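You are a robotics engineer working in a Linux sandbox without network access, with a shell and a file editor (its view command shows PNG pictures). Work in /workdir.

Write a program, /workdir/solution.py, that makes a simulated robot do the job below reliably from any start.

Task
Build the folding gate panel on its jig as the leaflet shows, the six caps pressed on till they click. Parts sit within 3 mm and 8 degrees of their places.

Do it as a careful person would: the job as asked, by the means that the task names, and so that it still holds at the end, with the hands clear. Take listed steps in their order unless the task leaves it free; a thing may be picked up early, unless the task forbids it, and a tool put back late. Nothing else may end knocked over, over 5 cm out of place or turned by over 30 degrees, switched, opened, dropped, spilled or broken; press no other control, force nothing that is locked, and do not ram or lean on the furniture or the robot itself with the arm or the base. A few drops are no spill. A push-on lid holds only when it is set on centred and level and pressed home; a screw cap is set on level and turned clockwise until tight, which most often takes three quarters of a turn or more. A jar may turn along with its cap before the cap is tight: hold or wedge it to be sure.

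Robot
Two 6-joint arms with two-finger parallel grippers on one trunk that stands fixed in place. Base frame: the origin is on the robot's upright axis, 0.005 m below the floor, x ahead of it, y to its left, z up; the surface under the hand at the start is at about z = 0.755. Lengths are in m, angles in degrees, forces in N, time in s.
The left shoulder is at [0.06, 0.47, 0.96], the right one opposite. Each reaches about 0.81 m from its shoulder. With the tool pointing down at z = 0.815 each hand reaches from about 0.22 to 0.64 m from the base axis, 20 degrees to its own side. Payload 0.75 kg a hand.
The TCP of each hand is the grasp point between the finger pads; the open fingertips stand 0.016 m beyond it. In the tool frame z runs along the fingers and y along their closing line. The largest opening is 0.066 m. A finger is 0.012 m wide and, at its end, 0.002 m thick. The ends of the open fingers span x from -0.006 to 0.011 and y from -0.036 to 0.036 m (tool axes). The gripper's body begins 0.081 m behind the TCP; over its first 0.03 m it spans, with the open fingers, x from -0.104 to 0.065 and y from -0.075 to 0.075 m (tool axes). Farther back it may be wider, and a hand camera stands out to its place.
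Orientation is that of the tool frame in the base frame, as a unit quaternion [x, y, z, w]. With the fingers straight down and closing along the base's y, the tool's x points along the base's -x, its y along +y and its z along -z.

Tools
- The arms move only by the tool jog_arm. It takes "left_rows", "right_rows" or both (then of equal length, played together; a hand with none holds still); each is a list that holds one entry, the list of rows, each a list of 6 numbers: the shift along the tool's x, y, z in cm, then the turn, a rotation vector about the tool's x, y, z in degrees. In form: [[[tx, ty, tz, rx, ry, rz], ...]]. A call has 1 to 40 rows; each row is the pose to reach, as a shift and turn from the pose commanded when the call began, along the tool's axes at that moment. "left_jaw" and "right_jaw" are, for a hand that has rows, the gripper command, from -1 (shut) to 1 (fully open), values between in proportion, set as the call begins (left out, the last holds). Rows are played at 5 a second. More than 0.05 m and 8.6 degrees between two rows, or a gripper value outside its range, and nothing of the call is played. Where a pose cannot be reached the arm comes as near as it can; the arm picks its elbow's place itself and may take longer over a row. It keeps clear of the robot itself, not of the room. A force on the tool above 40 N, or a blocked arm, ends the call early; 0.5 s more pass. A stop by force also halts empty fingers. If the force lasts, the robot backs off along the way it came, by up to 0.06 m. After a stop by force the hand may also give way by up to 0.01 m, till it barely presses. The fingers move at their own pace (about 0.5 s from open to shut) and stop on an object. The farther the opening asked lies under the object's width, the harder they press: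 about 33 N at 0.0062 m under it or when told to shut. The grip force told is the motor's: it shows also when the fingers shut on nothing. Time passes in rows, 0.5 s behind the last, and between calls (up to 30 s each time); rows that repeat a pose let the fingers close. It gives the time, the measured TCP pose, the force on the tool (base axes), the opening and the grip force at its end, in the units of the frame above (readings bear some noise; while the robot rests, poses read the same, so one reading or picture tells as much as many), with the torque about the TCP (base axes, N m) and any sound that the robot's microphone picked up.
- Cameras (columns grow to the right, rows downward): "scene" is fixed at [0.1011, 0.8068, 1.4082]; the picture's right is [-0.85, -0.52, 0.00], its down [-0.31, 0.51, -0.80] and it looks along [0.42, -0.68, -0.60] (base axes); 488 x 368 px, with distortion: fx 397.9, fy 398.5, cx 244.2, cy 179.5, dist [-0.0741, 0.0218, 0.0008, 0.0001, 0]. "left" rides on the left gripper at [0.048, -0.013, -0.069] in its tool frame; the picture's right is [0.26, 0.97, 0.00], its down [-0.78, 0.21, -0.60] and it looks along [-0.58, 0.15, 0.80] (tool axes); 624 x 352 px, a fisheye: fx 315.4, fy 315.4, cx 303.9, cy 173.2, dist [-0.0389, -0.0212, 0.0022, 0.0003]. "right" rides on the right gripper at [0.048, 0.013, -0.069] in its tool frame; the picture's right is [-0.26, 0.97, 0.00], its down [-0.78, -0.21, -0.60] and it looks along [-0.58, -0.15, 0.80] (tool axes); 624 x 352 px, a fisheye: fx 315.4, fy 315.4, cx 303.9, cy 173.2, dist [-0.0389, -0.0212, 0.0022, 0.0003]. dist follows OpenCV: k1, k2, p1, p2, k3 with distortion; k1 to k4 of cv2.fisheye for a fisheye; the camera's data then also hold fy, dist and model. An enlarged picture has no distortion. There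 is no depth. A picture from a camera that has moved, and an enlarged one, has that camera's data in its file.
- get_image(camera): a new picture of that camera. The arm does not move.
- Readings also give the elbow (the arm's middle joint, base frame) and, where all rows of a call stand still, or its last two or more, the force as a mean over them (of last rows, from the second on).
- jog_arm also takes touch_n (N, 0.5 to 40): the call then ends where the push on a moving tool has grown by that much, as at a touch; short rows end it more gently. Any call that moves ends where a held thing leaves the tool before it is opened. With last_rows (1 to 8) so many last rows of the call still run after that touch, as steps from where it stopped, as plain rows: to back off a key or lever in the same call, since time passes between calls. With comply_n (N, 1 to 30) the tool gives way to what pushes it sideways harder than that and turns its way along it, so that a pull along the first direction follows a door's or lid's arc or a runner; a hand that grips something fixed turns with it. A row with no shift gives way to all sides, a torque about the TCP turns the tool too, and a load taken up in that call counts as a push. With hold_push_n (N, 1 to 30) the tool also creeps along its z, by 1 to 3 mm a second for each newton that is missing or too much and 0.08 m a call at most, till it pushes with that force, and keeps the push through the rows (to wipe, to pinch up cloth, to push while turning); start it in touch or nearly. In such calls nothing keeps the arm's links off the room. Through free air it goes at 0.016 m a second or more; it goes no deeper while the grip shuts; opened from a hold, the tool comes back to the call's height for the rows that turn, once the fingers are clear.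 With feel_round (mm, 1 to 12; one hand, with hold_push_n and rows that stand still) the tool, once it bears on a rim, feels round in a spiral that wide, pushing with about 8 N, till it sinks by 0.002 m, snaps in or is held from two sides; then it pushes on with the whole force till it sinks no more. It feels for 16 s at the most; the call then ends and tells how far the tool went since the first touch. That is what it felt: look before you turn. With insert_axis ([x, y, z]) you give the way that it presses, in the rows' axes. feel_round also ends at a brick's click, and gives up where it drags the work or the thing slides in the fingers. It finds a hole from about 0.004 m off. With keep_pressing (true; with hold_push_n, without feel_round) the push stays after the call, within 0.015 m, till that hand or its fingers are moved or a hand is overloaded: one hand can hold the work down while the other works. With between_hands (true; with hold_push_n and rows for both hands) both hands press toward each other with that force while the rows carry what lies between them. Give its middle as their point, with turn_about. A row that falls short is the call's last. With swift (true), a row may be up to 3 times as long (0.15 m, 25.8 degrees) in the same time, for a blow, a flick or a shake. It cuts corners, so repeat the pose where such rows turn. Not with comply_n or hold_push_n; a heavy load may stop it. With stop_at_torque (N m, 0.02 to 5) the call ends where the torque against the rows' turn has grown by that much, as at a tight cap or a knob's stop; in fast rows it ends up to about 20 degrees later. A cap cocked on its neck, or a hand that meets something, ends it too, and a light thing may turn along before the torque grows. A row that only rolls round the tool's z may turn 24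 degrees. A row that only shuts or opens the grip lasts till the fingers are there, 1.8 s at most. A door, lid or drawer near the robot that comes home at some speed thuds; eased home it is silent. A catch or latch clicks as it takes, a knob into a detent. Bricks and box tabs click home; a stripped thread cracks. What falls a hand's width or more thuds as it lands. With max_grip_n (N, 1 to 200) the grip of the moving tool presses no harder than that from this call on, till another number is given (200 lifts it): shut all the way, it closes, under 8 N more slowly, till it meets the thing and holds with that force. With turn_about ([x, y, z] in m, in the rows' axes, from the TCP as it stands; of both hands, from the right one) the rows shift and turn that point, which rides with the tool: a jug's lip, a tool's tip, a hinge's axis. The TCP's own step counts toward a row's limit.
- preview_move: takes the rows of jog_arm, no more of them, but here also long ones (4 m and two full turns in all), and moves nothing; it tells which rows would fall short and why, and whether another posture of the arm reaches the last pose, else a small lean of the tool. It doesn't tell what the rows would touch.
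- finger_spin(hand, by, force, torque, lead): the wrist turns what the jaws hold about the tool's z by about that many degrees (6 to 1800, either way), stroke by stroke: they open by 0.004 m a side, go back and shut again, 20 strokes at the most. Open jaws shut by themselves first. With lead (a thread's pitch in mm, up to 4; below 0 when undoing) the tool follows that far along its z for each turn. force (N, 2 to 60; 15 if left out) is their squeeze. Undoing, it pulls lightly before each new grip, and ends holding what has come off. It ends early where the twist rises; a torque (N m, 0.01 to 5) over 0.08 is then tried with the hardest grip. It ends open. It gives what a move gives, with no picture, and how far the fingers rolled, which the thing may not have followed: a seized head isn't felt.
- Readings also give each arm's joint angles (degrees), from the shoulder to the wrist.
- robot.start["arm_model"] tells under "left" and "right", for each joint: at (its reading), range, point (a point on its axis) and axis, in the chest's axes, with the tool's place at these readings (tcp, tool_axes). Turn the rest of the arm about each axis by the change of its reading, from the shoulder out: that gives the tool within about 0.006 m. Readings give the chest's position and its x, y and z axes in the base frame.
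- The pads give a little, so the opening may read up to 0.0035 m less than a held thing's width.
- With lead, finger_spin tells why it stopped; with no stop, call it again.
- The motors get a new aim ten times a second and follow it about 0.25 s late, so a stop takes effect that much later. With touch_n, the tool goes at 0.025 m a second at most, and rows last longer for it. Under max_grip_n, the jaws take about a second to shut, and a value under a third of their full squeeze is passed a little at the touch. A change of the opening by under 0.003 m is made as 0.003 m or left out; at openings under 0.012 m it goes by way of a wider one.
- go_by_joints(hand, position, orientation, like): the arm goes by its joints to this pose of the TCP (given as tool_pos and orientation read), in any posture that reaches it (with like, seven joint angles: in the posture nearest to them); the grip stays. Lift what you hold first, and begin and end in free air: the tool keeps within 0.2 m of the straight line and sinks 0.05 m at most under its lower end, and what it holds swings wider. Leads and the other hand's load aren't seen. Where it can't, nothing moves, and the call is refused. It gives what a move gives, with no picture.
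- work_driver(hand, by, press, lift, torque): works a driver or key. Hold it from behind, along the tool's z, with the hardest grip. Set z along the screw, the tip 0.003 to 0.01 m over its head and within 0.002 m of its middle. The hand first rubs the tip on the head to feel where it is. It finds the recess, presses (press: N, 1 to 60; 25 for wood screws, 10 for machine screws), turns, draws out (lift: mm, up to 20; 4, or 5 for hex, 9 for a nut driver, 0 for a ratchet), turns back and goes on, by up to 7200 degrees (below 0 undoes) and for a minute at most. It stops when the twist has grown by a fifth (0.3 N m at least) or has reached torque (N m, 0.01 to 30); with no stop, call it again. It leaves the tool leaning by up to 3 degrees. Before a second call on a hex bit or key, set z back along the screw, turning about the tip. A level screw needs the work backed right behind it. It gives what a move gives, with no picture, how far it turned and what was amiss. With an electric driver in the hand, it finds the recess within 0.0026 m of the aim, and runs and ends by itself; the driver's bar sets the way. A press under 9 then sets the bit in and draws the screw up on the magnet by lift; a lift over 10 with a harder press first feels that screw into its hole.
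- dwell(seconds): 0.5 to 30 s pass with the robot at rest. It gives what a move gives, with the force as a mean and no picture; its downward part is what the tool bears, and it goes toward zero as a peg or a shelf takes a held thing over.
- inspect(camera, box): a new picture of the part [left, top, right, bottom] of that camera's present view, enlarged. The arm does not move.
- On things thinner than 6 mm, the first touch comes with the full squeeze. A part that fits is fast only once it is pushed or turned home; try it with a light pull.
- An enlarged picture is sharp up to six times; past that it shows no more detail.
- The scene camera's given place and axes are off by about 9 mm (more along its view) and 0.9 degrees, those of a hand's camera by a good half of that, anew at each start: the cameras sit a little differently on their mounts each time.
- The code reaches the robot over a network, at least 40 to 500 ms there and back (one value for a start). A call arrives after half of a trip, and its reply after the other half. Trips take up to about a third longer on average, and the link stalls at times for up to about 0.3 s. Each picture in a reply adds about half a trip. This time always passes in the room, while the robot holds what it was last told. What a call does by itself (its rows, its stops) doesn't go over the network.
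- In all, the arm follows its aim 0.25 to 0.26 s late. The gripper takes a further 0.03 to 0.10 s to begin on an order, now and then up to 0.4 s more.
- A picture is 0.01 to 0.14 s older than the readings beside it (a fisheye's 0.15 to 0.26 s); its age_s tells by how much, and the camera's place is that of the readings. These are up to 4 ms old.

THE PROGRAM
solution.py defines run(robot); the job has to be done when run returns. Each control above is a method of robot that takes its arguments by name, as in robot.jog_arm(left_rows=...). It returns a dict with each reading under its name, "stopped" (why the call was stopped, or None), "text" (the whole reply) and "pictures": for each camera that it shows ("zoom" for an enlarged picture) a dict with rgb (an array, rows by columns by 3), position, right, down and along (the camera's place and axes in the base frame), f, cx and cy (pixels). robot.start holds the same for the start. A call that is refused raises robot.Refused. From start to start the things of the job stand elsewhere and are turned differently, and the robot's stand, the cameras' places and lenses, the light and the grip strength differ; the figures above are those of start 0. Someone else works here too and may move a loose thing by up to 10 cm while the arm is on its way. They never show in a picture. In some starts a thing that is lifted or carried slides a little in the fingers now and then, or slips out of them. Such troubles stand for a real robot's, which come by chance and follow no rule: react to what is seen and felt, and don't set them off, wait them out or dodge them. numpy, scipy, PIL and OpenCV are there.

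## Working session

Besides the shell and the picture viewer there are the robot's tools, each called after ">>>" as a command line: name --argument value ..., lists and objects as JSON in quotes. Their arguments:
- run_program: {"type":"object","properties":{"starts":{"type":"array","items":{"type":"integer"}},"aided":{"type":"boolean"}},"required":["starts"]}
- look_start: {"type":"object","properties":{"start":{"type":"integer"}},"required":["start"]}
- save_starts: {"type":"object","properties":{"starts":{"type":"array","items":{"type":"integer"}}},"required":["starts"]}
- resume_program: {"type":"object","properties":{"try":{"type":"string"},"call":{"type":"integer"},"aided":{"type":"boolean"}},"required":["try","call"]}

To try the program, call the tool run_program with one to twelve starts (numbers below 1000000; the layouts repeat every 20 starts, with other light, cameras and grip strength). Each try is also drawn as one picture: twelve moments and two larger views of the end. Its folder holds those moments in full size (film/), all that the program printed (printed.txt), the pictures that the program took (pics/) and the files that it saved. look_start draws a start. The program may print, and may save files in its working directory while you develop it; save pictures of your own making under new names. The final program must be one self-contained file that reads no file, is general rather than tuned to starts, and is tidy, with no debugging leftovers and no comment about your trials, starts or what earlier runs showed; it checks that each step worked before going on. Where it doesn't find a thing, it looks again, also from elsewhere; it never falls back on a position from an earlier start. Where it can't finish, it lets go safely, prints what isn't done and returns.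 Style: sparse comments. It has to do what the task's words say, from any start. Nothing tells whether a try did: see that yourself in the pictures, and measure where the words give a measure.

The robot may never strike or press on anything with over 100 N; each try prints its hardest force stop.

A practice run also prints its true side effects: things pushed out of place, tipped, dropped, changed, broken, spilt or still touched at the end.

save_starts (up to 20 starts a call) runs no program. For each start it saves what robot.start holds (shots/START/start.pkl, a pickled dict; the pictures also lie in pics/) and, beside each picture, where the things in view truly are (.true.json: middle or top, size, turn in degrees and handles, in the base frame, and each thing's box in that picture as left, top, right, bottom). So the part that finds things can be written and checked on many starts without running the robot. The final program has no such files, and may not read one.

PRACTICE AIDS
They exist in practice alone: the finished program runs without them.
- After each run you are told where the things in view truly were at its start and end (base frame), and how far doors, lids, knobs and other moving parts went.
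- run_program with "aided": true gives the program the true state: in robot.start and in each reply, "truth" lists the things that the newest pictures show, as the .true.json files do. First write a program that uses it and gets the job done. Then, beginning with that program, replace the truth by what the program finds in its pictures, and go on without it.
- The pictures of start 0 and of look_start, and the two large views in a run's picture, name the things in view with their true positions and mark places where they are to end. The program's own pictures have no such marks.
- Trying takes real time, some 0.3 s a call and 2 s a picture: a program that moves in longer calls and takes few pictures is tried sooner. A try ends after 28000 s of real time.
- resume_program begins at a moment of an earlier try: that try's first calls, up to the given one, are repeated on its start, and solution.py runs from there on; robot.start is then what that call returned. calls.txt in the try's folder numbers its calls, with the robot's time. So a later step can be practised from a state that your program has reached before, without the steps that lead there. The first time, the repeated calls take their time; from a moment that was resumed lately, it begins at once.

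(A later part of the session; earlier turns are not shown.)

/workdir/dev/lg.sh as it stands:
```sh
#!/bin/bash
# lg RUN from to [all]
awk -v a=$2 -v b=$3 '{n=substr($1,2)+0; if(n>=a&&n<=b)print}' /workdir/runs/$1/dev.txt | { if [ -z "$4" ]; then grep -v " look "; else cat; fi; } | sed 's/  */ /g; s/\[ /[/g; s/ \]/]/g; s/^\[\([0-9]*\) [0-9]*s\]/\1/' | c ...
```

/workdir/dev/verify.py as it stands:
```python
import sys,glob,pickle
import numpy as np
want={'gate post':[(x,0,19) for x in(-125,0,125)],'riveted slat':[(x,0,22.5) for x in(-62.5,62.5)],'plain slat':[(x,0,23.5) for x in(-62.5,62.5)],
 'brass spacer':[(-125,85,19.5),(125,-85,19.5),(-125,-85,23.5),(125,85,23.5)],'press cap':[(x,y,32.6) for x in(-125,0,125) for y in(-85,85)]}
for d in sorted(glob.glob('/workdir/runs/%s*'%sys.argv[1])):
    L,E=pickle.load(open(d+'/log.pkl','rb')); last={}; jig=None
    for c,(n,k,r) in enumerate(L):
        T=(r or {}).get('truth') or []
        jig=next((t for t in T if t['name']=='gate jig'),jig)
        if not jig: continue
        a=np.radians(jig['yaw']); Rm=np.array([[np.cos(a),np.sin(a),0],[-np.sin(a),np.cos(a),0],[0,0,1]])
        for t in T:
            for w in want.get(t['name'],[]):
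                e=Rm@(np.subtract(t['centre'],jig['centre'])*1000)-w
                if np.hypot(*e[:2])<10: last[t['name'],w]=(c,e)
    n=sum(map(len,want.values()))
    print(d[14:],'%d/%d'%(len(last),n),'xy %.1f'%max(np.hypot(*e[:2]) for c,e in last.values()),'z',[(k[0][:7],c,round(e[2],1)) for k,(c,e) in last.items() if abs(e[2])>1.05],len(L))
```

>>> run_program --starts '[701258,50012,30015,70000,70001,70003,70005,70007,70008,70013,70017,70018]' --aided true

```text
start 701258: the program ran to its end; ended at 1650 s after 917 calls; force stops 0; side effects: none; picture: runs/052_start701258/film.png
truly, at the start (base frame, m): gate jig middle [0.463, -0.025, 0.765], turned -87.0 degrees; gate post middle [0.467, 0.302, 0.781], turned -74.0 degrees; gate post middle [0.454, 0.348, 0.781], turned -74.0 degrees; gate post middle [0.441, 0.394, 0.781], turned -74.0 degrees; riveted slat middle [0.458, -0.275, 0.781], turned -87.0 degrees; plain slat middle [0.455, -0.234, 0.778], turned -87.0 degrees; riveted slat middle [0.463, -0.357, 0.781], turned -87.0 degrees; plain slat middle [0.46, -0.316, 0.778], turned -87.0 degrees; brass spacer middle [0.398, 0.219, 0.777], turned -74.0 degrees; brass spacer middle [0.455, 0.236, 0.777], turned -74.0 degrees; brass spacer middle [0.513, 0.253, 0.777], turned -74.0 degrees; brass spacer middle [0.571, 0.27, 0.777], turned -74.0 degrees; press cap middle [0.346, -0.436, 0.773], turned -7.0 degrees; press cap middle [0.403, -0.416, 0.773], turned 3.0 degrees; press cap middle [0.445, -0.414, 0.773], turned 3.0 degrees; press cap middle [0.487, -0.411, 0.773], turned 3.0 degrees
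truly, at the end (base frame, m): gate jig middle [0.463, -0.025, 0.765], turned -87.0 degrees; gate post middle [0.463, -0.025, 0.784], turned -87.0 degrees; gate post middle [0.456, 0.1, 0.784], turned 93.0 degrees; gate post middle [0.47, -0.15, 0.784], turned -87.0 degrees; riveted slat middle [0.467, -0.087, 0.788], turned 57.0 degrees; plain slat middle [0.467, -0.087, 0.789], turned 130.0 degrees; riveted slat middle [0.46, 0.038, 0.788], turned -123.0 degrees; plain slat middle [0.46, 0.038, 0.789], turned 130.0 degrees; brass spacer middle [0.555, -0.145, 0.789], turned -131.0 degrees; brass spacer middle [0.386, -0.156, 0.785], turned -22.0 degrees; press cap middle [0.386, -0.155, 0.798], turned -10.0 degrees; press cap middle [0.378, -0.03, 0.798], turned 33.0 degrees; press cap middle [0.548, -0.02, 0.798], turned -28.0 degrees; press cap middle [0.54, 0.105, 0.798], turned 63.0 degrees; press cap middle [0.371, 0.095, 0.798], turned -2.0 degrees; press cap middle [0.555, -0.145, 0.798], turned 43.0 degrees
Trying again: no arm can bring a cap to its place.
The panel is built and all six caps have clicked.
real 2999 s cpu 143 s

start 50012: the program ran to its end; ended at 2538 s after 1111 calls; force stops 0; side effects: none; picture: runs/052_start50012/film.png
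truly, at the start (base frame, m): gate jig middle [0.469, -0.076, 0.763], turned -3.0 degrees; gate post middle [0.491, 0.199, 0.779], turned -91.0 degrees; gate post middle [0.491, 0.247, 0.779], turned -91.0 degrees; gate post middle [0.492, 0.295, 0.779], turned -91.0 degrees; riveted slat middle [0.48, -0.309, 0.778], turned -95.0 degrees; plain slat middle [0.484, -0.268, 0.775], turned -95.0 degrees; riveted slat middle [0.473, -0.391, 0.778], turned -95.0 degrees; plain slat middle [0.476, -0.35, 0.775], turned -95.0 degrees; brass spacer middle [0.4, 0.14, 0.774], turned -91.0 degrees; brass spacer middle [0.46, 0.139, 0.774], turned -91.0 degrees; brass spacer middle [0.52, 0.138, 0.774], turned -91.0 degrees; press cap middle [0.356, -0.458, 0.77], turned -112.0 degrees; press cap middle [0.417, -0.424, 0.77], turned -81.0 degrees; press cap middle [0.448, -0.464, 0.77], turned -68.0 degrees; press cap middle [0.469, -0.418, 0.77], turned -4.0 degrees; press cap middle [0.409, -0.463, 0.77], turned 12.0 degrees
truly, at the end (base frame, m): gate jig middle [0.464, -0.067, 0.763], turned -1.0 degrees; gate post middle [0.589, -0.07, 0.782], turned 179.0 degrees; gate post middle [0.464, -0.067, 0.782], turned 179.0 degrees; gate post middle [0.34, -0.064, 0.782], turned -1.0 degrees; riveted slat middle [0.527, -0.068, 0.785], turned 142.0 degrees; plain slat middle [0.527, -0.068, 0.786], turned 35.0 degrees; riveted slat middle [0.402, -0.065, 0.785], turned -38.0 degrees; plain slat middle [0.402, -0.065, 0.786], turned -145.0 degrees; brass spacer middle [0.587, -0.155, 0.782], turned -138.0 degrees; brass spacer middle [0.591, 0.016, 0.786], turned -15.0 degrees; brass spacer middle [0.342, 0.021, 0.782], turned -104.0 degrees; press cap middle [0.462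, -0.152, 0.796], turned -102.0 degrees; press cap middle [0.338, -0.148, 0.796], turned -41.0 degrees; press cap middle [0.587, -0.155, 0.796], turned -87.0 degrees; press cap middle [0.466, 0.018, 0.796], turned -24.0 degrees; press cap middle [0.342, 0.021, 0.796], turned 42.0 degrees
Trying again: the cap did not click.
Trying again: the cap does not lie as it should.
Trying again: no arm can bring a cap to its place.
Giving up: a cap could not be fitted.
Not fitted: 1 x cap
real 3698 s cpu 162 s

start 30015: the program ran to its end; ended at 1161 s after 743 calls; force stops 0; side effects: none; picture: runs/052_start30015/film.png
truly, at the start (base frame, m): gate jig middle [0.416, -0.041, 0.759], turned 14.0 degrees; gate post middle [0.473, 0.284, 0.775], turned -77.0 degrees; gate post middle [0.462, 0.331, 0.775], turned -77.0 degrees; gate post middle [0.451, 0.378, 0.775], turned -77.0 degrees; riveted slat middle [0.427, -0.274, 0.775], turned -89.0 degrees; plain slat middle [0.426, -0.233, 0.772], turned -89.0 degrees; riveted slat middle [0.428, -0.356, 0.775], turned -89.0 degrees; plain slat middle [0.428, -0.315, 0.772], turned -89.0 degrees; brass spacer middle [0.399, 0.205, 0.771], turned -77.0 degrees; brass spacer middle [0.574, 0.246, 0.771], turned -77.0 degrees; press cap middle [0.289, -0.284, 0.756], turned 64.0 degrees; press cap middle [0.365, -0.39, 0.767], turned 4.0 degrees; press cap middle [0.4, -0.431, 0.767], turned 123.0 degrees; press cap middle [0.451, -0.412, 0.767], turned 1.0 degrees; press cap middle [0.364, -0.427, 0.767], turned 7.0 degrees; press cap middle [0.535, -0.41, 0.767], turned 1.0 degrees
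truly, at the end (base frame, m): gate jig middle [0.416, -0.041, 0.759], turned 14.0 degrees; gate post middle [0.295, -0.071, 0.778], turned 14.0 degrees; gate post middle [0.416, -0.04, 0.778], turned 15.0 degrees; gate post middle [0.537, -0.01, 0.778], turned 14.0 degrees; riveted slat middle [0.355, -0.056, 0.782], turned 158.0 degrees; plain slat middle [0.356, -0.056, 0.783], turned -129.0 degrees; riveted slat middle [0.477, -0.025, 0.782], turned 158.0 degrees; plain slat middle [0.477, -0.025, 0.783], turned 50.0 degrees; brass spacer middle [0.274, 0.012, 0.779], turned -116.0 degrees; brass spacer middle [0.516, 0.073, 0.783], turned -96.0 degrees; press cap middle [0.437, -0.123, 0.792], turned 14.0 degrees; press cap middle [0.558, -0.092, 0.792], turned -16.0 degrees; press cap middle [0.316, -0.153, 0.792], turned 163.0 degrees; press cap middle [0.516, 0.073, 0.792], turned -30.0 degrees; press cap middle [0.274, 0.011, 0.792], turned 67.0 degrees; gate slat board middle [0.428, -0.325, 0.759], turned -89.0 degrees
The panel is built and all six caps have clicked.
real 2238 s cpu 85 s

start 70000: the program ran to its end; ended at 1986 s after 967 calls; force stops 0; side effects: none; picture: runs/052_start70000/film.png
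truly, at the start (base frame, m): gate jig middle [0.495, 0.057, 0.757], turned 5.0 degrees; gate post middle [0.518, 0.382, 0.773], turned -62.0 degrees; gate post middle [0.495, 0.425, 0.773], turned -62.0 degrees; gate post middle [0.472, 0.467, 0.773], turned -62.0 degrees; riveted slat middle [0.558, -0.192, 0.772], turned -82.0 degrees; plain slat middle [0.553, -0.152, 0.769], turned -82.0 degrees; riveted slat middle [0.569, -0.273, 0.772], turned -82.0 degrees; plain slat middle [0.564, -0.233, 0.769], turned -82.0 degrees; brass spacer middle [0.467, 0.287, 0.768], turned -62.0 degrees; brass spacer middle [0.52, 0.315, 0.768], turned -62.0 degrees; brass spacer middle [0.573, 0.344, 0.768], turned -62.0 degrees; brass spacer middle [0.626, 0.372, 0.768], turned -62.0 degrees; press cap middle [0.463, -0.354, 0.764], turned 174.0 degrees; press cap middle [0.514, -0.337, 0.764], turned 8.0 degrees; press cap middle [0.548, -0.319, 0.764], turned 51.0 degrees; press cap middle [0.587, -0.315, 0.764], turned -26.0 degrees
truly, at the end (base frame, m): gate jig middle [0.496, 0.058, 0.757], turned 5.0 degrees; gate post middle [0.371, 0.047, 0.776], turned 5.0 degrees; gate post middle [0.496, 0.058, 0.776], turned 5.0 degrees; gate post middle [0.62, 0.068, 0.776], turned 5.0 degrees; riveted slat middle [0.558, 0.063, 0.779], turned -32.0 degrees; plain slat middle [0.558, 0.063, 0.78], turned -139.0 degrees; riveted slat middle [0.434, 0.053, 0.779], turned -32.0 degrees; plain slat middle [0.433, 0.053, 0.78], turned -139.0 degrees; brass spacer middle [0.364, 0.132, 0.776], turned -79.0 degrees; brass spacer middle [0.379, -0.037, 0.78], turned -107.0 degrees; press cap middle [0.503, -0.027, 0.789], turned 157.0 degrees; press cap middle [0.378, -0.037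, 0.789], turned 47.0 degrees; press cap middle [0.364, 0.132, 0.789], turned 67.0 degrees; gate post board middle [0.511, 0.396, 0.758], turned -62.0 degrees
Trying again: the fingers missed the spacer.
Trying again: the cap is not where it should be.
Trying again: no arm can bring a cap to its place.
Looking elsewhere: the right arm cannot get there.
The panel is built and all six caps have clicked.
real 3293 s cpu 121 s

start 70001: the program ran to its end; ended at 1591 s after 837 calls; force stops 0; side effects: none; picture: runs/052_start70001/film.png
truly, at the start (base frame, m): gate jig middle [0.482, -0.029, 0.756], turned -101.0 degrees; gate post middle [0.562, 0.288, 0.772], turned -88.0 degrees; gate post middle [0.561, 0.336, 0.772], turned -88.0 degrees; gate post middle [0.559, 0.384, 0.772], turned -88.0 degrees; riveted slat middle [0.514, -0.284, 0.772], turned -92.0 degrees; plain slat middle [0.515, -0.243, 0.769], turned -92.0 degrees; riveted slat middle [0.511, -0.366, 0.772], turned -92.0 degrees; plain slat middle [0.512, -0.325, 0.769], turned -92.0 degrees; brass spacer middle [0.475, 0.225, 0.768], turned -88.0 degrees; brass spacer middle [0.535, 0.227, 0.768], turned -88.0 degrees; brass spacer middle [0.595, 0.23, 0.768], turned -88.0 degrees; brass spacer middle [0.655, 0.232, 0.768], turned -88.0 degrees; press cap middle [0.373, -0.364, 0.753], turned -58.0 degrees; press cap middle [0.366, -0.396, 0.753], turned -4.0 degrees; press cap middle [0.491, -0.399, 0.764], turned -132.0 degrees; press cap middle [0.529, -0.423, 0.764], turned -2.0 degrees
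truly, at the end (base frame, m): gate jig middle [0.482, -0.029, 0.756], turned -101.0 degrees; gate post middle [0.457, -0.152, 0.775], turned 79.0 degrees; gate post middle [0.482, -0.028, 0.775], turned -101.0 degrees; gate post middle [0.506, 0.095, 0.775], turned -101.0 degrees; riveted slat middle [0.494, 0.033, 0.779], turned 42.0 degrees; plain slat middle [0.494, 0.033, 0.78], turned -65.0 degrees; riveted slat middle [0.469, -0.09, 0.779], turned 42.0 degrees; plain slat middle [0.47, -0.09, 0.78], turned -65.0 degrees; brass spacer middle [0.374, -0.135, 0.776], turned -69.0 degrees; brass spacer middle [0.54, -0.168, 0.78], turned -128.0 degrees; brass spacer middle [0.589, 0.078, 0.776], turned -53.0 degrees; brass spacer middle [0.423, 0.111, 0.78], turned -89.0 degrees; press cap middle [0.373, -0.135, 0.789], turned -68.0 degrees; press cap middle [0.399, -0.012, 0.789], turned -42.0 degrees; press cap middle [0.566, -0.045, 0.789], turned -172.0 degrees; press cap middle [0.54, -0.168, 0.789], turned -3.0 degrees
Trying again: the post is not where it should be.
Trying again: the plain slat slipped out.
The panel is built and all six caps have clicked.
real 3042 s cpu 115 s

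start 70003: the program ran to its end; ended at 1748 s after 903 calls; force stops 0; side effects: none; picture: runs/052_start70003/film.png
truly, at the start (base frame, m): gate jig middle [0.533, 0.007, 0.755], turned -84.0 degrees; gate post middle [0.475, 0.312, 0.771], turned -102.0 degrees; gate post middle [0.485, 0.359, 0.771], turned -102.0 degrees; gate post middle [0.495, 0.406, 0.771], turned -102.0 degrees; riveted slat middle [0.538, -0.243, 0.771], turned -84.0 degrees; plain slat middle [0.534, -0.202, 0.768], turned -84.0 degrees; riveted slat middle [0.546, -0.324, 0.771], turned -84.0 degrees; plain slat middle [0.542, -0.284, 0.768], turned -84.0 degrees; brass spacer middle [0.375, 0.271, 0.767], turned -102.0 degrees; brass spacer middle [0.434, 0.259, 0.767], turned -102.0 degrees; brass spacer middle [0.493, 0.247, 0.767], turned -102.0 degrees; brass spacer middle [0.551, 0.235, 0.767], turned -102.0 degrees; press cap middle [0.408, -0.349, 0.752], turned -27.0 degrees; press cap middle [0.437, -0.385, 0.763], turned 80.0 degrees; press cap middle [0.543, -0.357, 0.763], turned 113.0 degrees; press cap middle [0.578, -0.361, 0.763], turned -170.0 degrees
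truly, at the end (base frame, m): gate jig middle [0.533, 0.007, 0.755], turned -84.0 degrees; gate post middle [0.533, 0.007, 0.774], turned -84.0 degrees; gate post middle [0.52, 0.132, 0.774], turned 96.0 degrees; gate post middle [0.545, -0.118, 0.774], turned -84.0 degrees; riveted slat middle [0.527, 0.069, 0.778], turned 59.0 degrees; plain slat middle [0.527, 0.069, 0.779], turned -48.0 degrees; riveted slat middle [0.539, -0.055, 0.778], turned 59.0 degrees; plain slat middle [0.539, -0.055, 0.779], turned -48.0 degrees; brass spacer middle [0.604, 0.14, 0.775], turned 128.0 degrees; brass spacer middle [0.461, -0.126, 0.775], turned -54.0 degrees; brass spacer middle [0.63, -0.109, 0.779], turned -161.0 degrees; press cap middle [0.605, 0.14, 0.788], turned -107.0 degrees; press cap middle [0.617, 0.016, 0.788], turned 91.0 degrees; press cap middle [0.63, -0.109, 0.788], turned -177.0 degrees; press cap middle [0.461, -0.126, 0.788], turned 25.0 degrees; gate post board middle [0.478, 0.327, 0.756], turned -102.0 degrees
The panel is built and all six caps have clicked.
real 3065 s cpu 144 s

start 70005: the program ran to its end; ended at 1278 s after 727 calls; force stops 0; side effects: none; picture: runs/052_start70005/film.png
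truly, at the start (base frame, m): gate jig middle [0.436, 0.0, 0.758], turned -20.0 degrees; gate post middle [0.438, 0.298, 0.774], turned -87.0 degrees; gate post middle [0.435, 0.346, 0.774], turned -87.0 degrees; gate post middle [0.433, 0.394, 0.774], turned -87.0 degrees; riveted slat middle [0.447, -0.249, 0.773], turned -88.0 degrees; plain slat middle [0.445, -0.208, 0.77], turned -88.0 degrees; riveted slat middle [0.45, -0.331, 0.773], turned -88.0 degrees; plain slat middle [0.449, -0.29, 0.77], turned -88.0 degrees; brass spacer middle [0.352, 0.233, 0.769], turned -87.0 degrees; brass spacer middle [0.412, 0.236, 0.769], turned -87.0 degrees; brass spacer middle [0.472, 0.24, 0.769], turned -87.0 degrees; brass spacer middle [0.532, 0.243, 0.769], turned -87.0 degrees; press cap middle [0.358, -0.403, 0.765], turned 63.0 degrees; press cap middle [0.389, -0.389, 0.765], turned 2.0 degrees; press cap middle [0.313, -0.383, 0.754], turned 138.0 degrees; press cap middle [0.473, -0.386, 0.765], turned 2.0 degrees
truly, at the end (base frame, m): gate jig middle [0.436, 0.0, 0.758], turned -20.0 degrees; gate post middle [0.318, 0.042, 0.777], turned -20.0 degrees; gate post middle [0.553, -0.043, 0.777], turned -20.0 degrees; gate post middle [0.436, -0.001, 0.777], turned -20.0 degrees; riveted slat middle [0.377, 0.021, 0.78], turned 124.0 degrees; plain slat middle [0.494, -0.022, 0.781], turned 17.0 degrees; riveted slat middle [0.495, -0.021, 0.78], turned 124.0 degrees; plain slat middle [0.377, 0.021, 0.781], turned -163.0 degrees; brass spacer middle [0.525, -0.122, 0.777], turned 30.0 degrees; brass spacer middle [0.347, 0.122, 0.777], turned -86.0 degrees; brass spacer middle [0.289, -0.039, 0.781], turned 122.0 degrees; press cap middle [0.347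, 0.122, 0.79], turned 24.0 degrees; press cap middle [0.407, -0.081, 0.79], turned 22.0 degrees; press cap middle [0.525, -0.123, 0.79], turned 58.0 degrees; press cap middle [0.464, 0.079, 0.79], turned -28.0 degrees; press cap middle [0.582, 0.037, 0.79], turned -140.0 degrees
The panel is built and all six caps have clicked.
real 2528 s cpu 94 s

start 70007: the program ran to its end; ended at 1806 s after 932 calls; force stops 0; side effects: none; picture: runs/052_start70007/film.png
truly, at the start (base frame, m): gate jig middle [0.522, 0.071, 0.766], turned -79.0 degrees; gate post middle [0.435, 0.365, 0.782], turned -73.0 degrees; gate post middle [0.421, 0.411, 0.782], turned -73.0 degrees; gate post middle [0.407, 0.457, 0.782], turned -73.0 degrees; riveted slat middle [0.549, -0.177, 0.781], turned -79.0 degrees; plain slat middle [0.541, -0.137, 0.778], turned -79.0 degrees; riveted slat middle [0.564, -0.257, 0.781], turned -79.0 degrees; plain slat middle [0.556, -0.217, 0.778], turned -79.0 degrees; brass spacer middle [0.366, 0.282, 0.777], turned -73.0 degrees; brass spacer middle [0.424, 0.299, 0.777], turned -73.0 degrees; brass spacer middle [0.481, 0.317, 0.777], turned -73.0 degrees; brass spacer middle [0.538, 0.335, 0.777], turned -73.0 degrees; press cap middle [0.471, -0.332, 0.773], turned 11.0 degrees; press cap middle [0.421, -0.24, 0.762], turned 130.0 degrees; press cap middle [0.516, -0.309, 0.773], turned -126.0 degrees; press cap middle [0.591, -0.32, 0.773], turned 31.0 degrees
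truly, at the end (base frame, m): gate jig middle [0.522, 0.071, 0.766], turned -79.0 degrees; gate post middle [0.498, 0.194, 0.785], turned 101.0 degrees; gate post middle [0.545, -0.051, 0.785], turned -79.0 degrees; gate post middle [0.522, 0.071, 0.785], turned 101.0 degrees; riveted slat middle [0.51, 0.132, 0.788], turned -115.0 degrees; plain slat middle [0.51, 0.133, 0.789], turned -42.0 degrees; riveted slat middle [0.534, 0.011, 0.788], turned -115.0 degrees; plain slat middle [0.534, 0.01, 0.789], turned -43.0 degrees; brass spacer middle [0.414, 0.178, 0.789], turned -67.0 degrees; brass spacer middle [0.462, -0.067, 0.785], turned -22.0 degrees; brass spacer middle [0.581, 0.21, 0.785], turned -43.0 degrees; press cap middle [0.629, -0.035, 0.799], turned 111.0 degrees; press cap middle [0.462, -0.067, 0.799], turned 51.0 degrees; press cap middle [0.581, 0.21, 0.799], turned -97.0 degrees; press cap middle [0.414, 0.178, 0.799], turned 81.0 degrees; press cap middle [0.606, 0.088, 0.799], turned 71.0 degrees
The panel is built and all six caps have clicked.
real 3296 s cpu 165 s

start 70008: the program ran to its end; ended at 1535 s after 905 calls; force stops 0; side effects: none; picture: runs/052_start70008/film.png
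truly, at the start (base frame, m): gate jig middle [0.512, 0.008, 0.768], turned -87.0 degrees; gate post middle [0.44, 0.324, 0.784], turned -89.0 degrees; gate post middle [0.439, 0.372, 0.784], turned -89.0 degrees; gate post middle [0.438, 0.42, 0.784], turned -89.0 degrees; riveted slat middle [0.505, -0.241, 0.783], turned -87.0 degrees; plain slat middle [0.502, -0.201, 0.78], turned -87.0 degrees; riveted slat middle [0.509, -0.323, 0.783], turned -87.0 degrees; plain slat middle [0.507, -0.282, 0.78], turned -87.0 degrees; brass spacer middle [0.351, 0.262, 0.779], turned -89.0 degrees; brass spacer middle [0.411, 0.263, 0.779], turned -89.0 degrees; brass spacer middle [0.471, 0.264, 0.779], turned -89.0 degrees; brass spacer middle [0.531, 0.265, 0.779], turned -89.0 degrees; press cap middle [0.414, -0.359, 0.775], turned -164.0 degrees; press cap middle [0.449, -0.383, 0.775], turned 3.0 degrees; press cap middle [0.378, -0.396, 0.765], turned -89.0 degrees; press cap middle [0.526, -0.366, 0.775], turned -125.0 degrees
truly, at the end (base frame, m): gate jig middle [0.512, 0.008, 0.768], turned -87.0 degrees; gate post middle [0.505, 0.134, 0.787], turned 93.0 degrees; gate post middle [0.519, -0.116, 0.787], turned -87.0 degrees; gate post middle [0.511, 0.008, 0.787], turned 93.0 degrees; riveted slat middle [0.508, 0.071, 0.79], turned 56.0 degrees; plain slat middle [0.508, 0.071, 0.791], turned -51.0 degrees; riveted slat middle [0.515, -0.054, 0.79], turned -123.0 degrees; plain slat middle [0.515, -0.054, 0.791], turned -51.0 degrees; brass spacer middle [0.42, 0.13, 0.791], turned -160.0 degrees; brass spacer middle [0.434, -0.12, 0.787], turned -59.0 degrees; press cap middle [0.59, 0.138, 0.8], turned -125.0 degrees; press cap middle [0.427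, 0.003, 0.8], turned 14.0 degrees; press cap middle [0.434, -0.121, 0.8], turned 95.0 degrees; press cap middle [0.42, 0.129, 0.8], turned -146.0 degrees; press cap middle [0.603, -0.112, 0.8], turned 85.0 degrees; press cap middle [0.596, 0.012, 0.8], turned 76.0 degrees
Trying again: the cap lies another way round.
The panel is built and all six caps have clicked.
real 2946 s cpu 161 s

start 70013: the program ran to its end; ended at 1414 s after 830 calls; force stops 0; side effects: none; picture: runs/052_start70013/film.png
truly, at the start (base frame, m): gate jig middle [0.431, 0.019, 0.751], turned -83.0 degrees; gate post middle [0.4, 0.317, 0.767], turned -69.0 degrees; gate post middle [0.383, 0.362, 0.767], turned -69.0 degrees; gate post middle [0.366, 0.407, 0.767], turned -69.0 degrees; riveted slat middle [0.441, -0.231, 0.767], turned -83.0 degrees; plain slat middle [0.436, -0.19, 0.764], turned -83.0 degrees; riveted slat middle [0.45, -0.313, 0.767], turned -83.0 degrees; plain slat middle [0.445, -0.272, 0.764], turned -83.0 degrees; brass spacer middle [0.337, 0.229, 0.763], turned -69.0 degrees; brass spacer middle [0.393, 0.25, 0.763], turned -69.0 degrees; brass spacer middle [0.449, 0.272, 0.763], turned -69.0 degrees; brass spacer middle [0.506, 0.293, 0.763], turned -69.0 degrees; press cap middle [0.356, -0.358, 0.759], turned 17.0 degrees; press cap middle [0.399, -0.351, 0.759], turned -104.0 degrees; press cap middle [0.436, -0.371, 0.759], turned 7.0 degrees; press cap middle [0.527, -0.341, 0.759], turned 156.0 degrees
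truly, at the end (base frame, m): gate jig middle [0.431, 0.019, 0.751], turned -83.0 degrees; gate post middle [0.417, 0.143, 0.77], turned -83.0 degrees; gate post middle [0.446, -0.105, 0.77], turned -83.0 degrees; gate post middle [0.431, 0.019, 0.77], turned 97.0 degrees; riveted slat middle [0.439, -0.043, 0.774], turned 60.0 degrees; plain slat middle [0.439, -0.043, 0.775], turned 133.0 degrees; riveted slat middle [0.425, 0.081, 0.774], turned -120.0 degrees; plain slat middle [0.424, 0.081, 0.775], turned 133.0 degrees; brass spacer middle [0.362, -0.115, 0.771], turned -34.0 degrees; brass spacer middle [0.501, 0.152, 0.771], turned -97.0 degrees; brass spacer middle [0.531, -0.095, 0.775], turned 29.0 degrees; press cap middle [0.516, 0.029, 0.784], turned -19.0 degrees; press cap middle [0.501, 0.153, 0.784], turned -44.0 degrees; press cap middle [0.362, -0.115, 0.784], turned 47.0 degrees; press cap middle [0.332, 0.133, 0.784], turned -94.0 degrees; press cap middle [0.347, 0.009, 0.784], turned 175.0 degrees
The panel is built and all six caps have clicked.
real 2849 s cpu 121 s

start 70017: the program ran to its end; ended at 1409 s after 864 calls; force stops 0; side effects: none; picture: runs/052_start70017/film.png
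truly, at the start (base frame, m): gate jig middle [0.428, -0.027, 0.762], turned -93.0 degrees; gate post middle [0.436, 0.26, 0.778], turned -81.0 degrees; gate post middle [0.429, 0.307, 0.778], turned -81.0 degrees; gate post middle [0.422, 0.355, 0.778], turned -81.0 degrees; riveted slat middle [0.396, -0.275, 0.778], turned -93.0 degrees; plain slat middle [0.398, -0.234, 0.775], turned -93.0 degrees; riveted slat middle [0.393, -0.357, 0.778], turned -93.0 degrees; plain slat middle [0.395, -0.316, 0.775], turned -93.0 degrees; brass spacer middle [0.356, 0.187, 0.774], turned -81.0 degrees; brass spacer middle [0.415, 0.196, 0.774], turned -81.0 degrees; brass spacer middle [0.475, 0.205, 0.774], turned -81.0 degrees; brass spacer middle [0.534, 0.214, 0.774], turned -81.0 degrees; press cap middle [0.311, -0.385, 0.77], turned -16.0 degrees; press cap middle [0.339, -0.427, 0.77], turned 98.0 degrees; press cap middle [0.459, -0.437, 0.77], turned -162.0 degrees; press cap middle [0.257, -0.404, 0.759], turned 86.0 degrees
truly, at the end (base frame, m): gate jig middle [0.428, -0.027, 0.762], turned -93.0 degrees; gate post middle [0.434, 0.097, 0.781], turned 87.0 degrees; gate post middle [0.422, -0.152, 0.781], turned 87.0 degrees; gate post middle [0.429, -0.027, 0.781], turned 88.0 degrees; riveted slat middle [0.425, -0.09, 0.785], turned -129.0 degrees; plain slat middle [0.426, -0.09, 0.786], turned 124.0 degrees; riveted slat middle [0.431, 0.035, 0.785], turned -129.0 degrees; plain slat middle [0.431, 0.035, 0.786], turned 124.0 degrees; brass spacer middle [0.507, -0.156, 0.786], turned -167.0 degrees; press cap middle [0.518, 0.093, 0.795], turned -75.0 degrees; press cap middle [0.514, -0.031, 0.795], turned 58.0 degrees; press cap middle [0.507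, -0.156, 0.795], turned 178.0 degrees; press cap middle [0.344, -0.024, 0.795], turned 17.0 degrees; press cap middle [0.337, -0.149, 0.795], turned 10.0 degrees; press cap middle [0.349, 0.101, 0.795], turned -13.0 degrees; gate slat board middle [0.392, -0.326, 0.762], turned -93.0 degrees
Trying again: the cap lies another way round.
Trying again: no arm can bring a cap to its place.
Trying again: the cap lies another way round.
The panel is built and all six caps have clicked.
real 2826 s cpu 137 s

start 70018: the program ran to its end; ended at 1519 s after 896 calls; force stops 0; side effects: none; picture: runs/052_start70018/film.png
truly, at the start (base frame, m): gate jig middle [0.463, -0.025, 0.767], turned -87.0 degrees; gate post middle [0.467, 0.302, 0.783], turned -74.0 degrees; gate post middle [0.454, 0.348, 0.783], turned -74.0 degrees; gate post middle [0.441, 0.394, 0.783], turned -74.0 degrees; riveted slat middle [0.458, -0.275, 0.783], turned -87.0 degrees; plain slat middle [0.455, -0.234, 0.78], turned -87.0 degrees; riveted slat middle [0.463, -0.357, 0.783], turned -87.0 degrees; plain slat middle [0.46, -0.316, 0.78], turned -87.0 degrees; brass spacer middle [0.398, 0.219, 0.779], turned -74.0 degrees; brass spacer middle [0.455, 0.236, 0.779], turned -74.0 degrees; brass spacer middle [0.513, 0.253, 0.779], turned -74.0 degrees; brass spacer middle [0.571, 0.27, 0.779], turned -74.0 degrees; press cap middle [0.346, -0.436, 0.775], turned -7.0 degrees; press cap middle [0.403, -0.416, 0.775], turned 3.0 degrees; press cap middle [0.445, -0.414, 0.775], turned 3.0 degrees; press cap middle [0.487, -0.411, 0.775], turned 3.0 degrees
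truly, at the end (base frame, m): gate jig middle [0.463, -0.025, 0.767], turned -87.0 degrees; gate post middle [0.464, -0.025, 0.786], turned -87.0 degrees; gate post middle [0.456, 0.1, 0.786], turned -87.0 degrees; gate post middle [0.471, -0.15, 0.786], turned -87.0 degrees; riveted slat middle [0.467, -0.088, 0.79], turned -123.0 degrees; plain slat middle [0.467, -0.087, 0.791], turned 130.0 degrees; riveted slat middle [0.46, 0.037, 0.79], turned -123.0 degrees; plain slat middle [0.459, 0.038, 0.791], turned 130.0 degrees; brass spacer middle [0.556, -0.145, 0.791], turned 179.0 degrees; brass spacer middle [0.386, -0.154, 0.787], turned -44.0 degrees; press cap middle [0.386, -0.154, 0.8], turned -7.0 degrees; press cap middle [0.379, -0.029, 0.8], turned 43.0 degrees; press cap middle [0.549, -0.02, 0.8], turned -26.0 degrees; press cap middle [0.371, 0.095, 0.8], turned -7.0 degrees; press cap middle [0.556, -0.145, 0.8], turned 8.0 degrees; gate slat board middle [0.461, -0.326, 0.767], turned -87.0 degrees
Trying again: the post slipped out.
Trying again: the riveted slat slipped out.
The panel is built and all six caps have clicked.
real 2759 s cpu 141 s
```

```bash
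cd /workdir; python dev/verify.py 052; bash dev/lg.sh 052_start50012 0 2000 | grep "PLAN\|TROUBLE\|DONE\|STOPPED\|DRAG" | uniq -f1 | tail -50
```

```text
052_start30015 17/17 xy 1.5 z [] 744
052_start50012 16/17 xy 1.9 z [] 1112
052_start70000 15/17 xy 1.1 z [] 968
052_start70001 15/17 xy 1.8 z [] 838
052_start70003 15/17 xy 1.3 z [] 904
052_start70005 15/17 xy 1.9 z [] 728
052_start70007 15/17 xy 1.4 z [] 933
052_start70008 15/17 xy 1.7 z [] 906
052_start70013 15/17 xy 1.7 z [] 831
052_start70017 15/17 xy 2.1 z [] 865
052_start70018 15/17 xy 1.6 z [] 897
052_start701258 15/17 xy 2.2 z [] 918
30 PLAN post left tilt 27 off 3 cost 11.6 rest [62.5 -66.67 14.5 0.39]
58 PLAN post right tilt 35 off -8 cost 2.57 
99 DONE post ((-1, 0),)
99 PLAN post left tilt 45 off -9 cost 8.1 
152 DONE post ((0, 0),)
152 PLAN post left tilt 27 off 15 cost 6.31 
185 DONE post ((1, 0),)
185 PLAN spacer right tilt 40 off 3 cost 7.73 
224 DONE spacer ((-1, 1),)
224 PLAN spacer left tilt 27 off 3 cost 6.47 
259 DONE spacer ((1, -1),)
259 PLAN riveted slat right tilt 27 off 15 cost 6.47 
297 DONE riveted slat ((-1, -1), (0, 1))
297 PLAN riveted slat right tilt 20 off 27 cost 8.06 
335 DONE riveted slat ((0, -1), (1, 1))
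335 PLAN plain slat right tilt 27 off 15 cost 11.08 rest [0. -0. 32.5 1.18]
363 PLAN plain slat left tilt 40 off -21 cost 1.75 
404 DONE plain slat ((-1, 1), (0, -1))
404 PLAN plain slat right tilt 27 off 27 cost 6.75 
442 DONE plain slat ((0, 1), (1, -1))
442 PLAN spacer left tilt 45 off 3 cost 8.28 
477 DONE spacer ((-1, -1),)
492 PLAN spacer left tilt 35 off 4 cost 7.45 
534 DONE spacer ((1, 1),)
534 PLAN cap right tilt 40 off 3 cost 7.7 
574 DONE cap ((-1, -1),)
574 PLAN press right tilt 45 cost 1.5
587 TROUBLE the cap did not click
587 PLAN press left tilt 45 cost 2.1
601 TROUBLE the cap does not lie as it should
608 PLAN shift jig 0.85 [2.51 -19.35 0.03] by [0. -104. 14.5]
618 DRAG [-4.46 -10.2 0.24] 29.7
628 PLAN cap right tilt 27 off 3 cost 6.1 
669 DONE cap ((1, 1),)
669 PLAN cap right tilt 27 off 3 cost 6.11 
701 DONE cap ((0, -1),)
701 PLAN cap right tilt 27 off 3 cost 6.11 
755 DONE cap ((-1, 1),)
755 PLAN cap right tilt 27 off 3 cost 6.1 
790 DONE cap ((1, -1),)
790 PLAN cap right tilt 27 off 3 cost 6.1 
824 DONE cap ((0, 1),)
824 TROUBLE no arm can bring a cap to its place
```

```bash
cd /workdir && bash dev/lg.sh 052_start50012 555 610; echo ...; bash dev/lg.sh 052_start50012 820 900 | head -40; cat dev/moves.py | head -30
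```

```text
555 retry 0.82 0.72 0.87 0.8 2 [0.19 0.31 -1.77]
555 load 0.82 0.72/84 w 14.4 [0.08 0.15 0.37 0.03 -0.05 0.]
555 guides [-124.41 0.13]
558 retry 0.63 0.53 0.6 0.47 1 [0.02 -0.02 0.05]
558 load 0.63 0.53/82 w 14.4 [0. -0.21 -0.08 0.13 0. -0.]
559 SETTLED [0.19 -0.3 -0.7] play 0.00
560 DOWN 9.5 [-0.35 -0.31 -0.53] push 0.61
561 DOWN 7.2 [-0.16 -0.32 0.71] push 0.19
562 DOWN 2.5 [1.29 0.84 2.53] push 0.94
563 DOWN 2.5 [1.86 1.44 2.98] push -1.04
565 load 0.78 0.77/83 w 14.4 [-0.01 -0. 0.01 -0. 0. -0.]
565 SEEN [1.95 1.16 -3.31]
566 DOWN 1.0 [2.07 0.93 4.64] push -0.31
567 DOWN 1.0 [2.52 1.15 4.44] push 0.1
568 PRESS [-3.19 -1.55 -4.78] [1.43 0.99 4.89]
574 PUT 0.74 0.65/101 col 0.89 [0.08 -0.55]
574 DONE cap ((-1, -1),)
574 PLAN press right tilt 45 cost 1.5
577 PUT 0.73 0.56/105 col 0.87 [-0.19 -0.57]
579 DOWN 0.0 [0.66 0.73 1.88] push 0.54
580 DOWN -2.5 [1.13 1.75 0.7] push -1.31
581 PRESS [-0.95 0.17 -0.57] [1.23 2.38 8.35]
582 PRESS [-2.62 1.09 -1.32] [7.39 7.83 10.94]
583 PRESS [-2.98 0.85 -1.53] [-0.81 -1.37 16.05]
584 PRESS [-2.58 1.1 -1.85] [8.14 8.83 21.01]
585 PRESS [-21.53 1.33 -37.39] [1.22 4.29 12.53]
587 TROUBLE the cap did not click
587 PLAN press left tilt 45 cost 2.1
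592 PUT 0.20 0.05/107 col 0.04 [0. 0.]
594 PUT 0.19 0.05/109 col 0.04 [0. 0.]
598 PUT 0.07 0.02/102 col 0.02 [0. 0.]
601 PUT 0.06 0.04/101 col 0.02 [0. 0.]
601 TROUBLE the cap does not lie as it should
604 PUT 0.10 0.02/102 col 0.02 [0. 0.]
608 PLAN shift jig 0.85 [2.51 -19.35 0.03] by [0. -104. 14.5]
...
820 SOUND heard snap
820 PRESS [-0.05 -0.26 -1.48] [4.09 1.79 19.]
824 DONE cap ((0, 1),)
824 TROUBLE no arm can bring a cap to its place
828 PUT 0.11 0.02/104 col 0.01 [0. 0.]
836 TROUBLE no arm can bring a cap to its place
840 PUT 0.11 0.02/104 col 0.02 [0. 0.]
844 TROUBLE no arm can bring a cap to its place
848 PUT 0.09 0.02/102 col 0.03 [0. 0.]
852 TROUBLE no arm can bring a cap to its place
856 PUT 0.10 0.02/103 col 0.02 [0. 0.]
863 TROUBLE no arm can bring a cap to its place
867 PUT 0.14 0.02/100 col 0.02 [0. 0.]
880 retry 0.78 0.40 0.81 0.73 4 [0.13 3.06 0.]
892 jig 0.42 0.30 -> 0.72 0.63 [-2.38 1.98 0.06]
"""when did things move that were not near the fingers: python dev/moves.py RUN [name]"""
import sys; sys.path.insert(0,'/workdir/dev')
from replay import *
R=Run(sys.argv[1]); name=sys.argv[2]; seen=[]
for c in range(int(sys.argv[3]),min(int(sys.argv[4]),len(R.L))):
    for t in R.L[c][2].get('truth') or []:
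        if t['name'].endswith(name):
            p=np.multiply(t['centre'],1000)
            if all(norm(p-s[0])>2.5 for s in seen): seen.append([p,c,c,t['tilt'],t['yaw']])
            else: min(seen,key=lambda s:norm(p-s[0]))[2]=c
for s in seen: print(*s)
```

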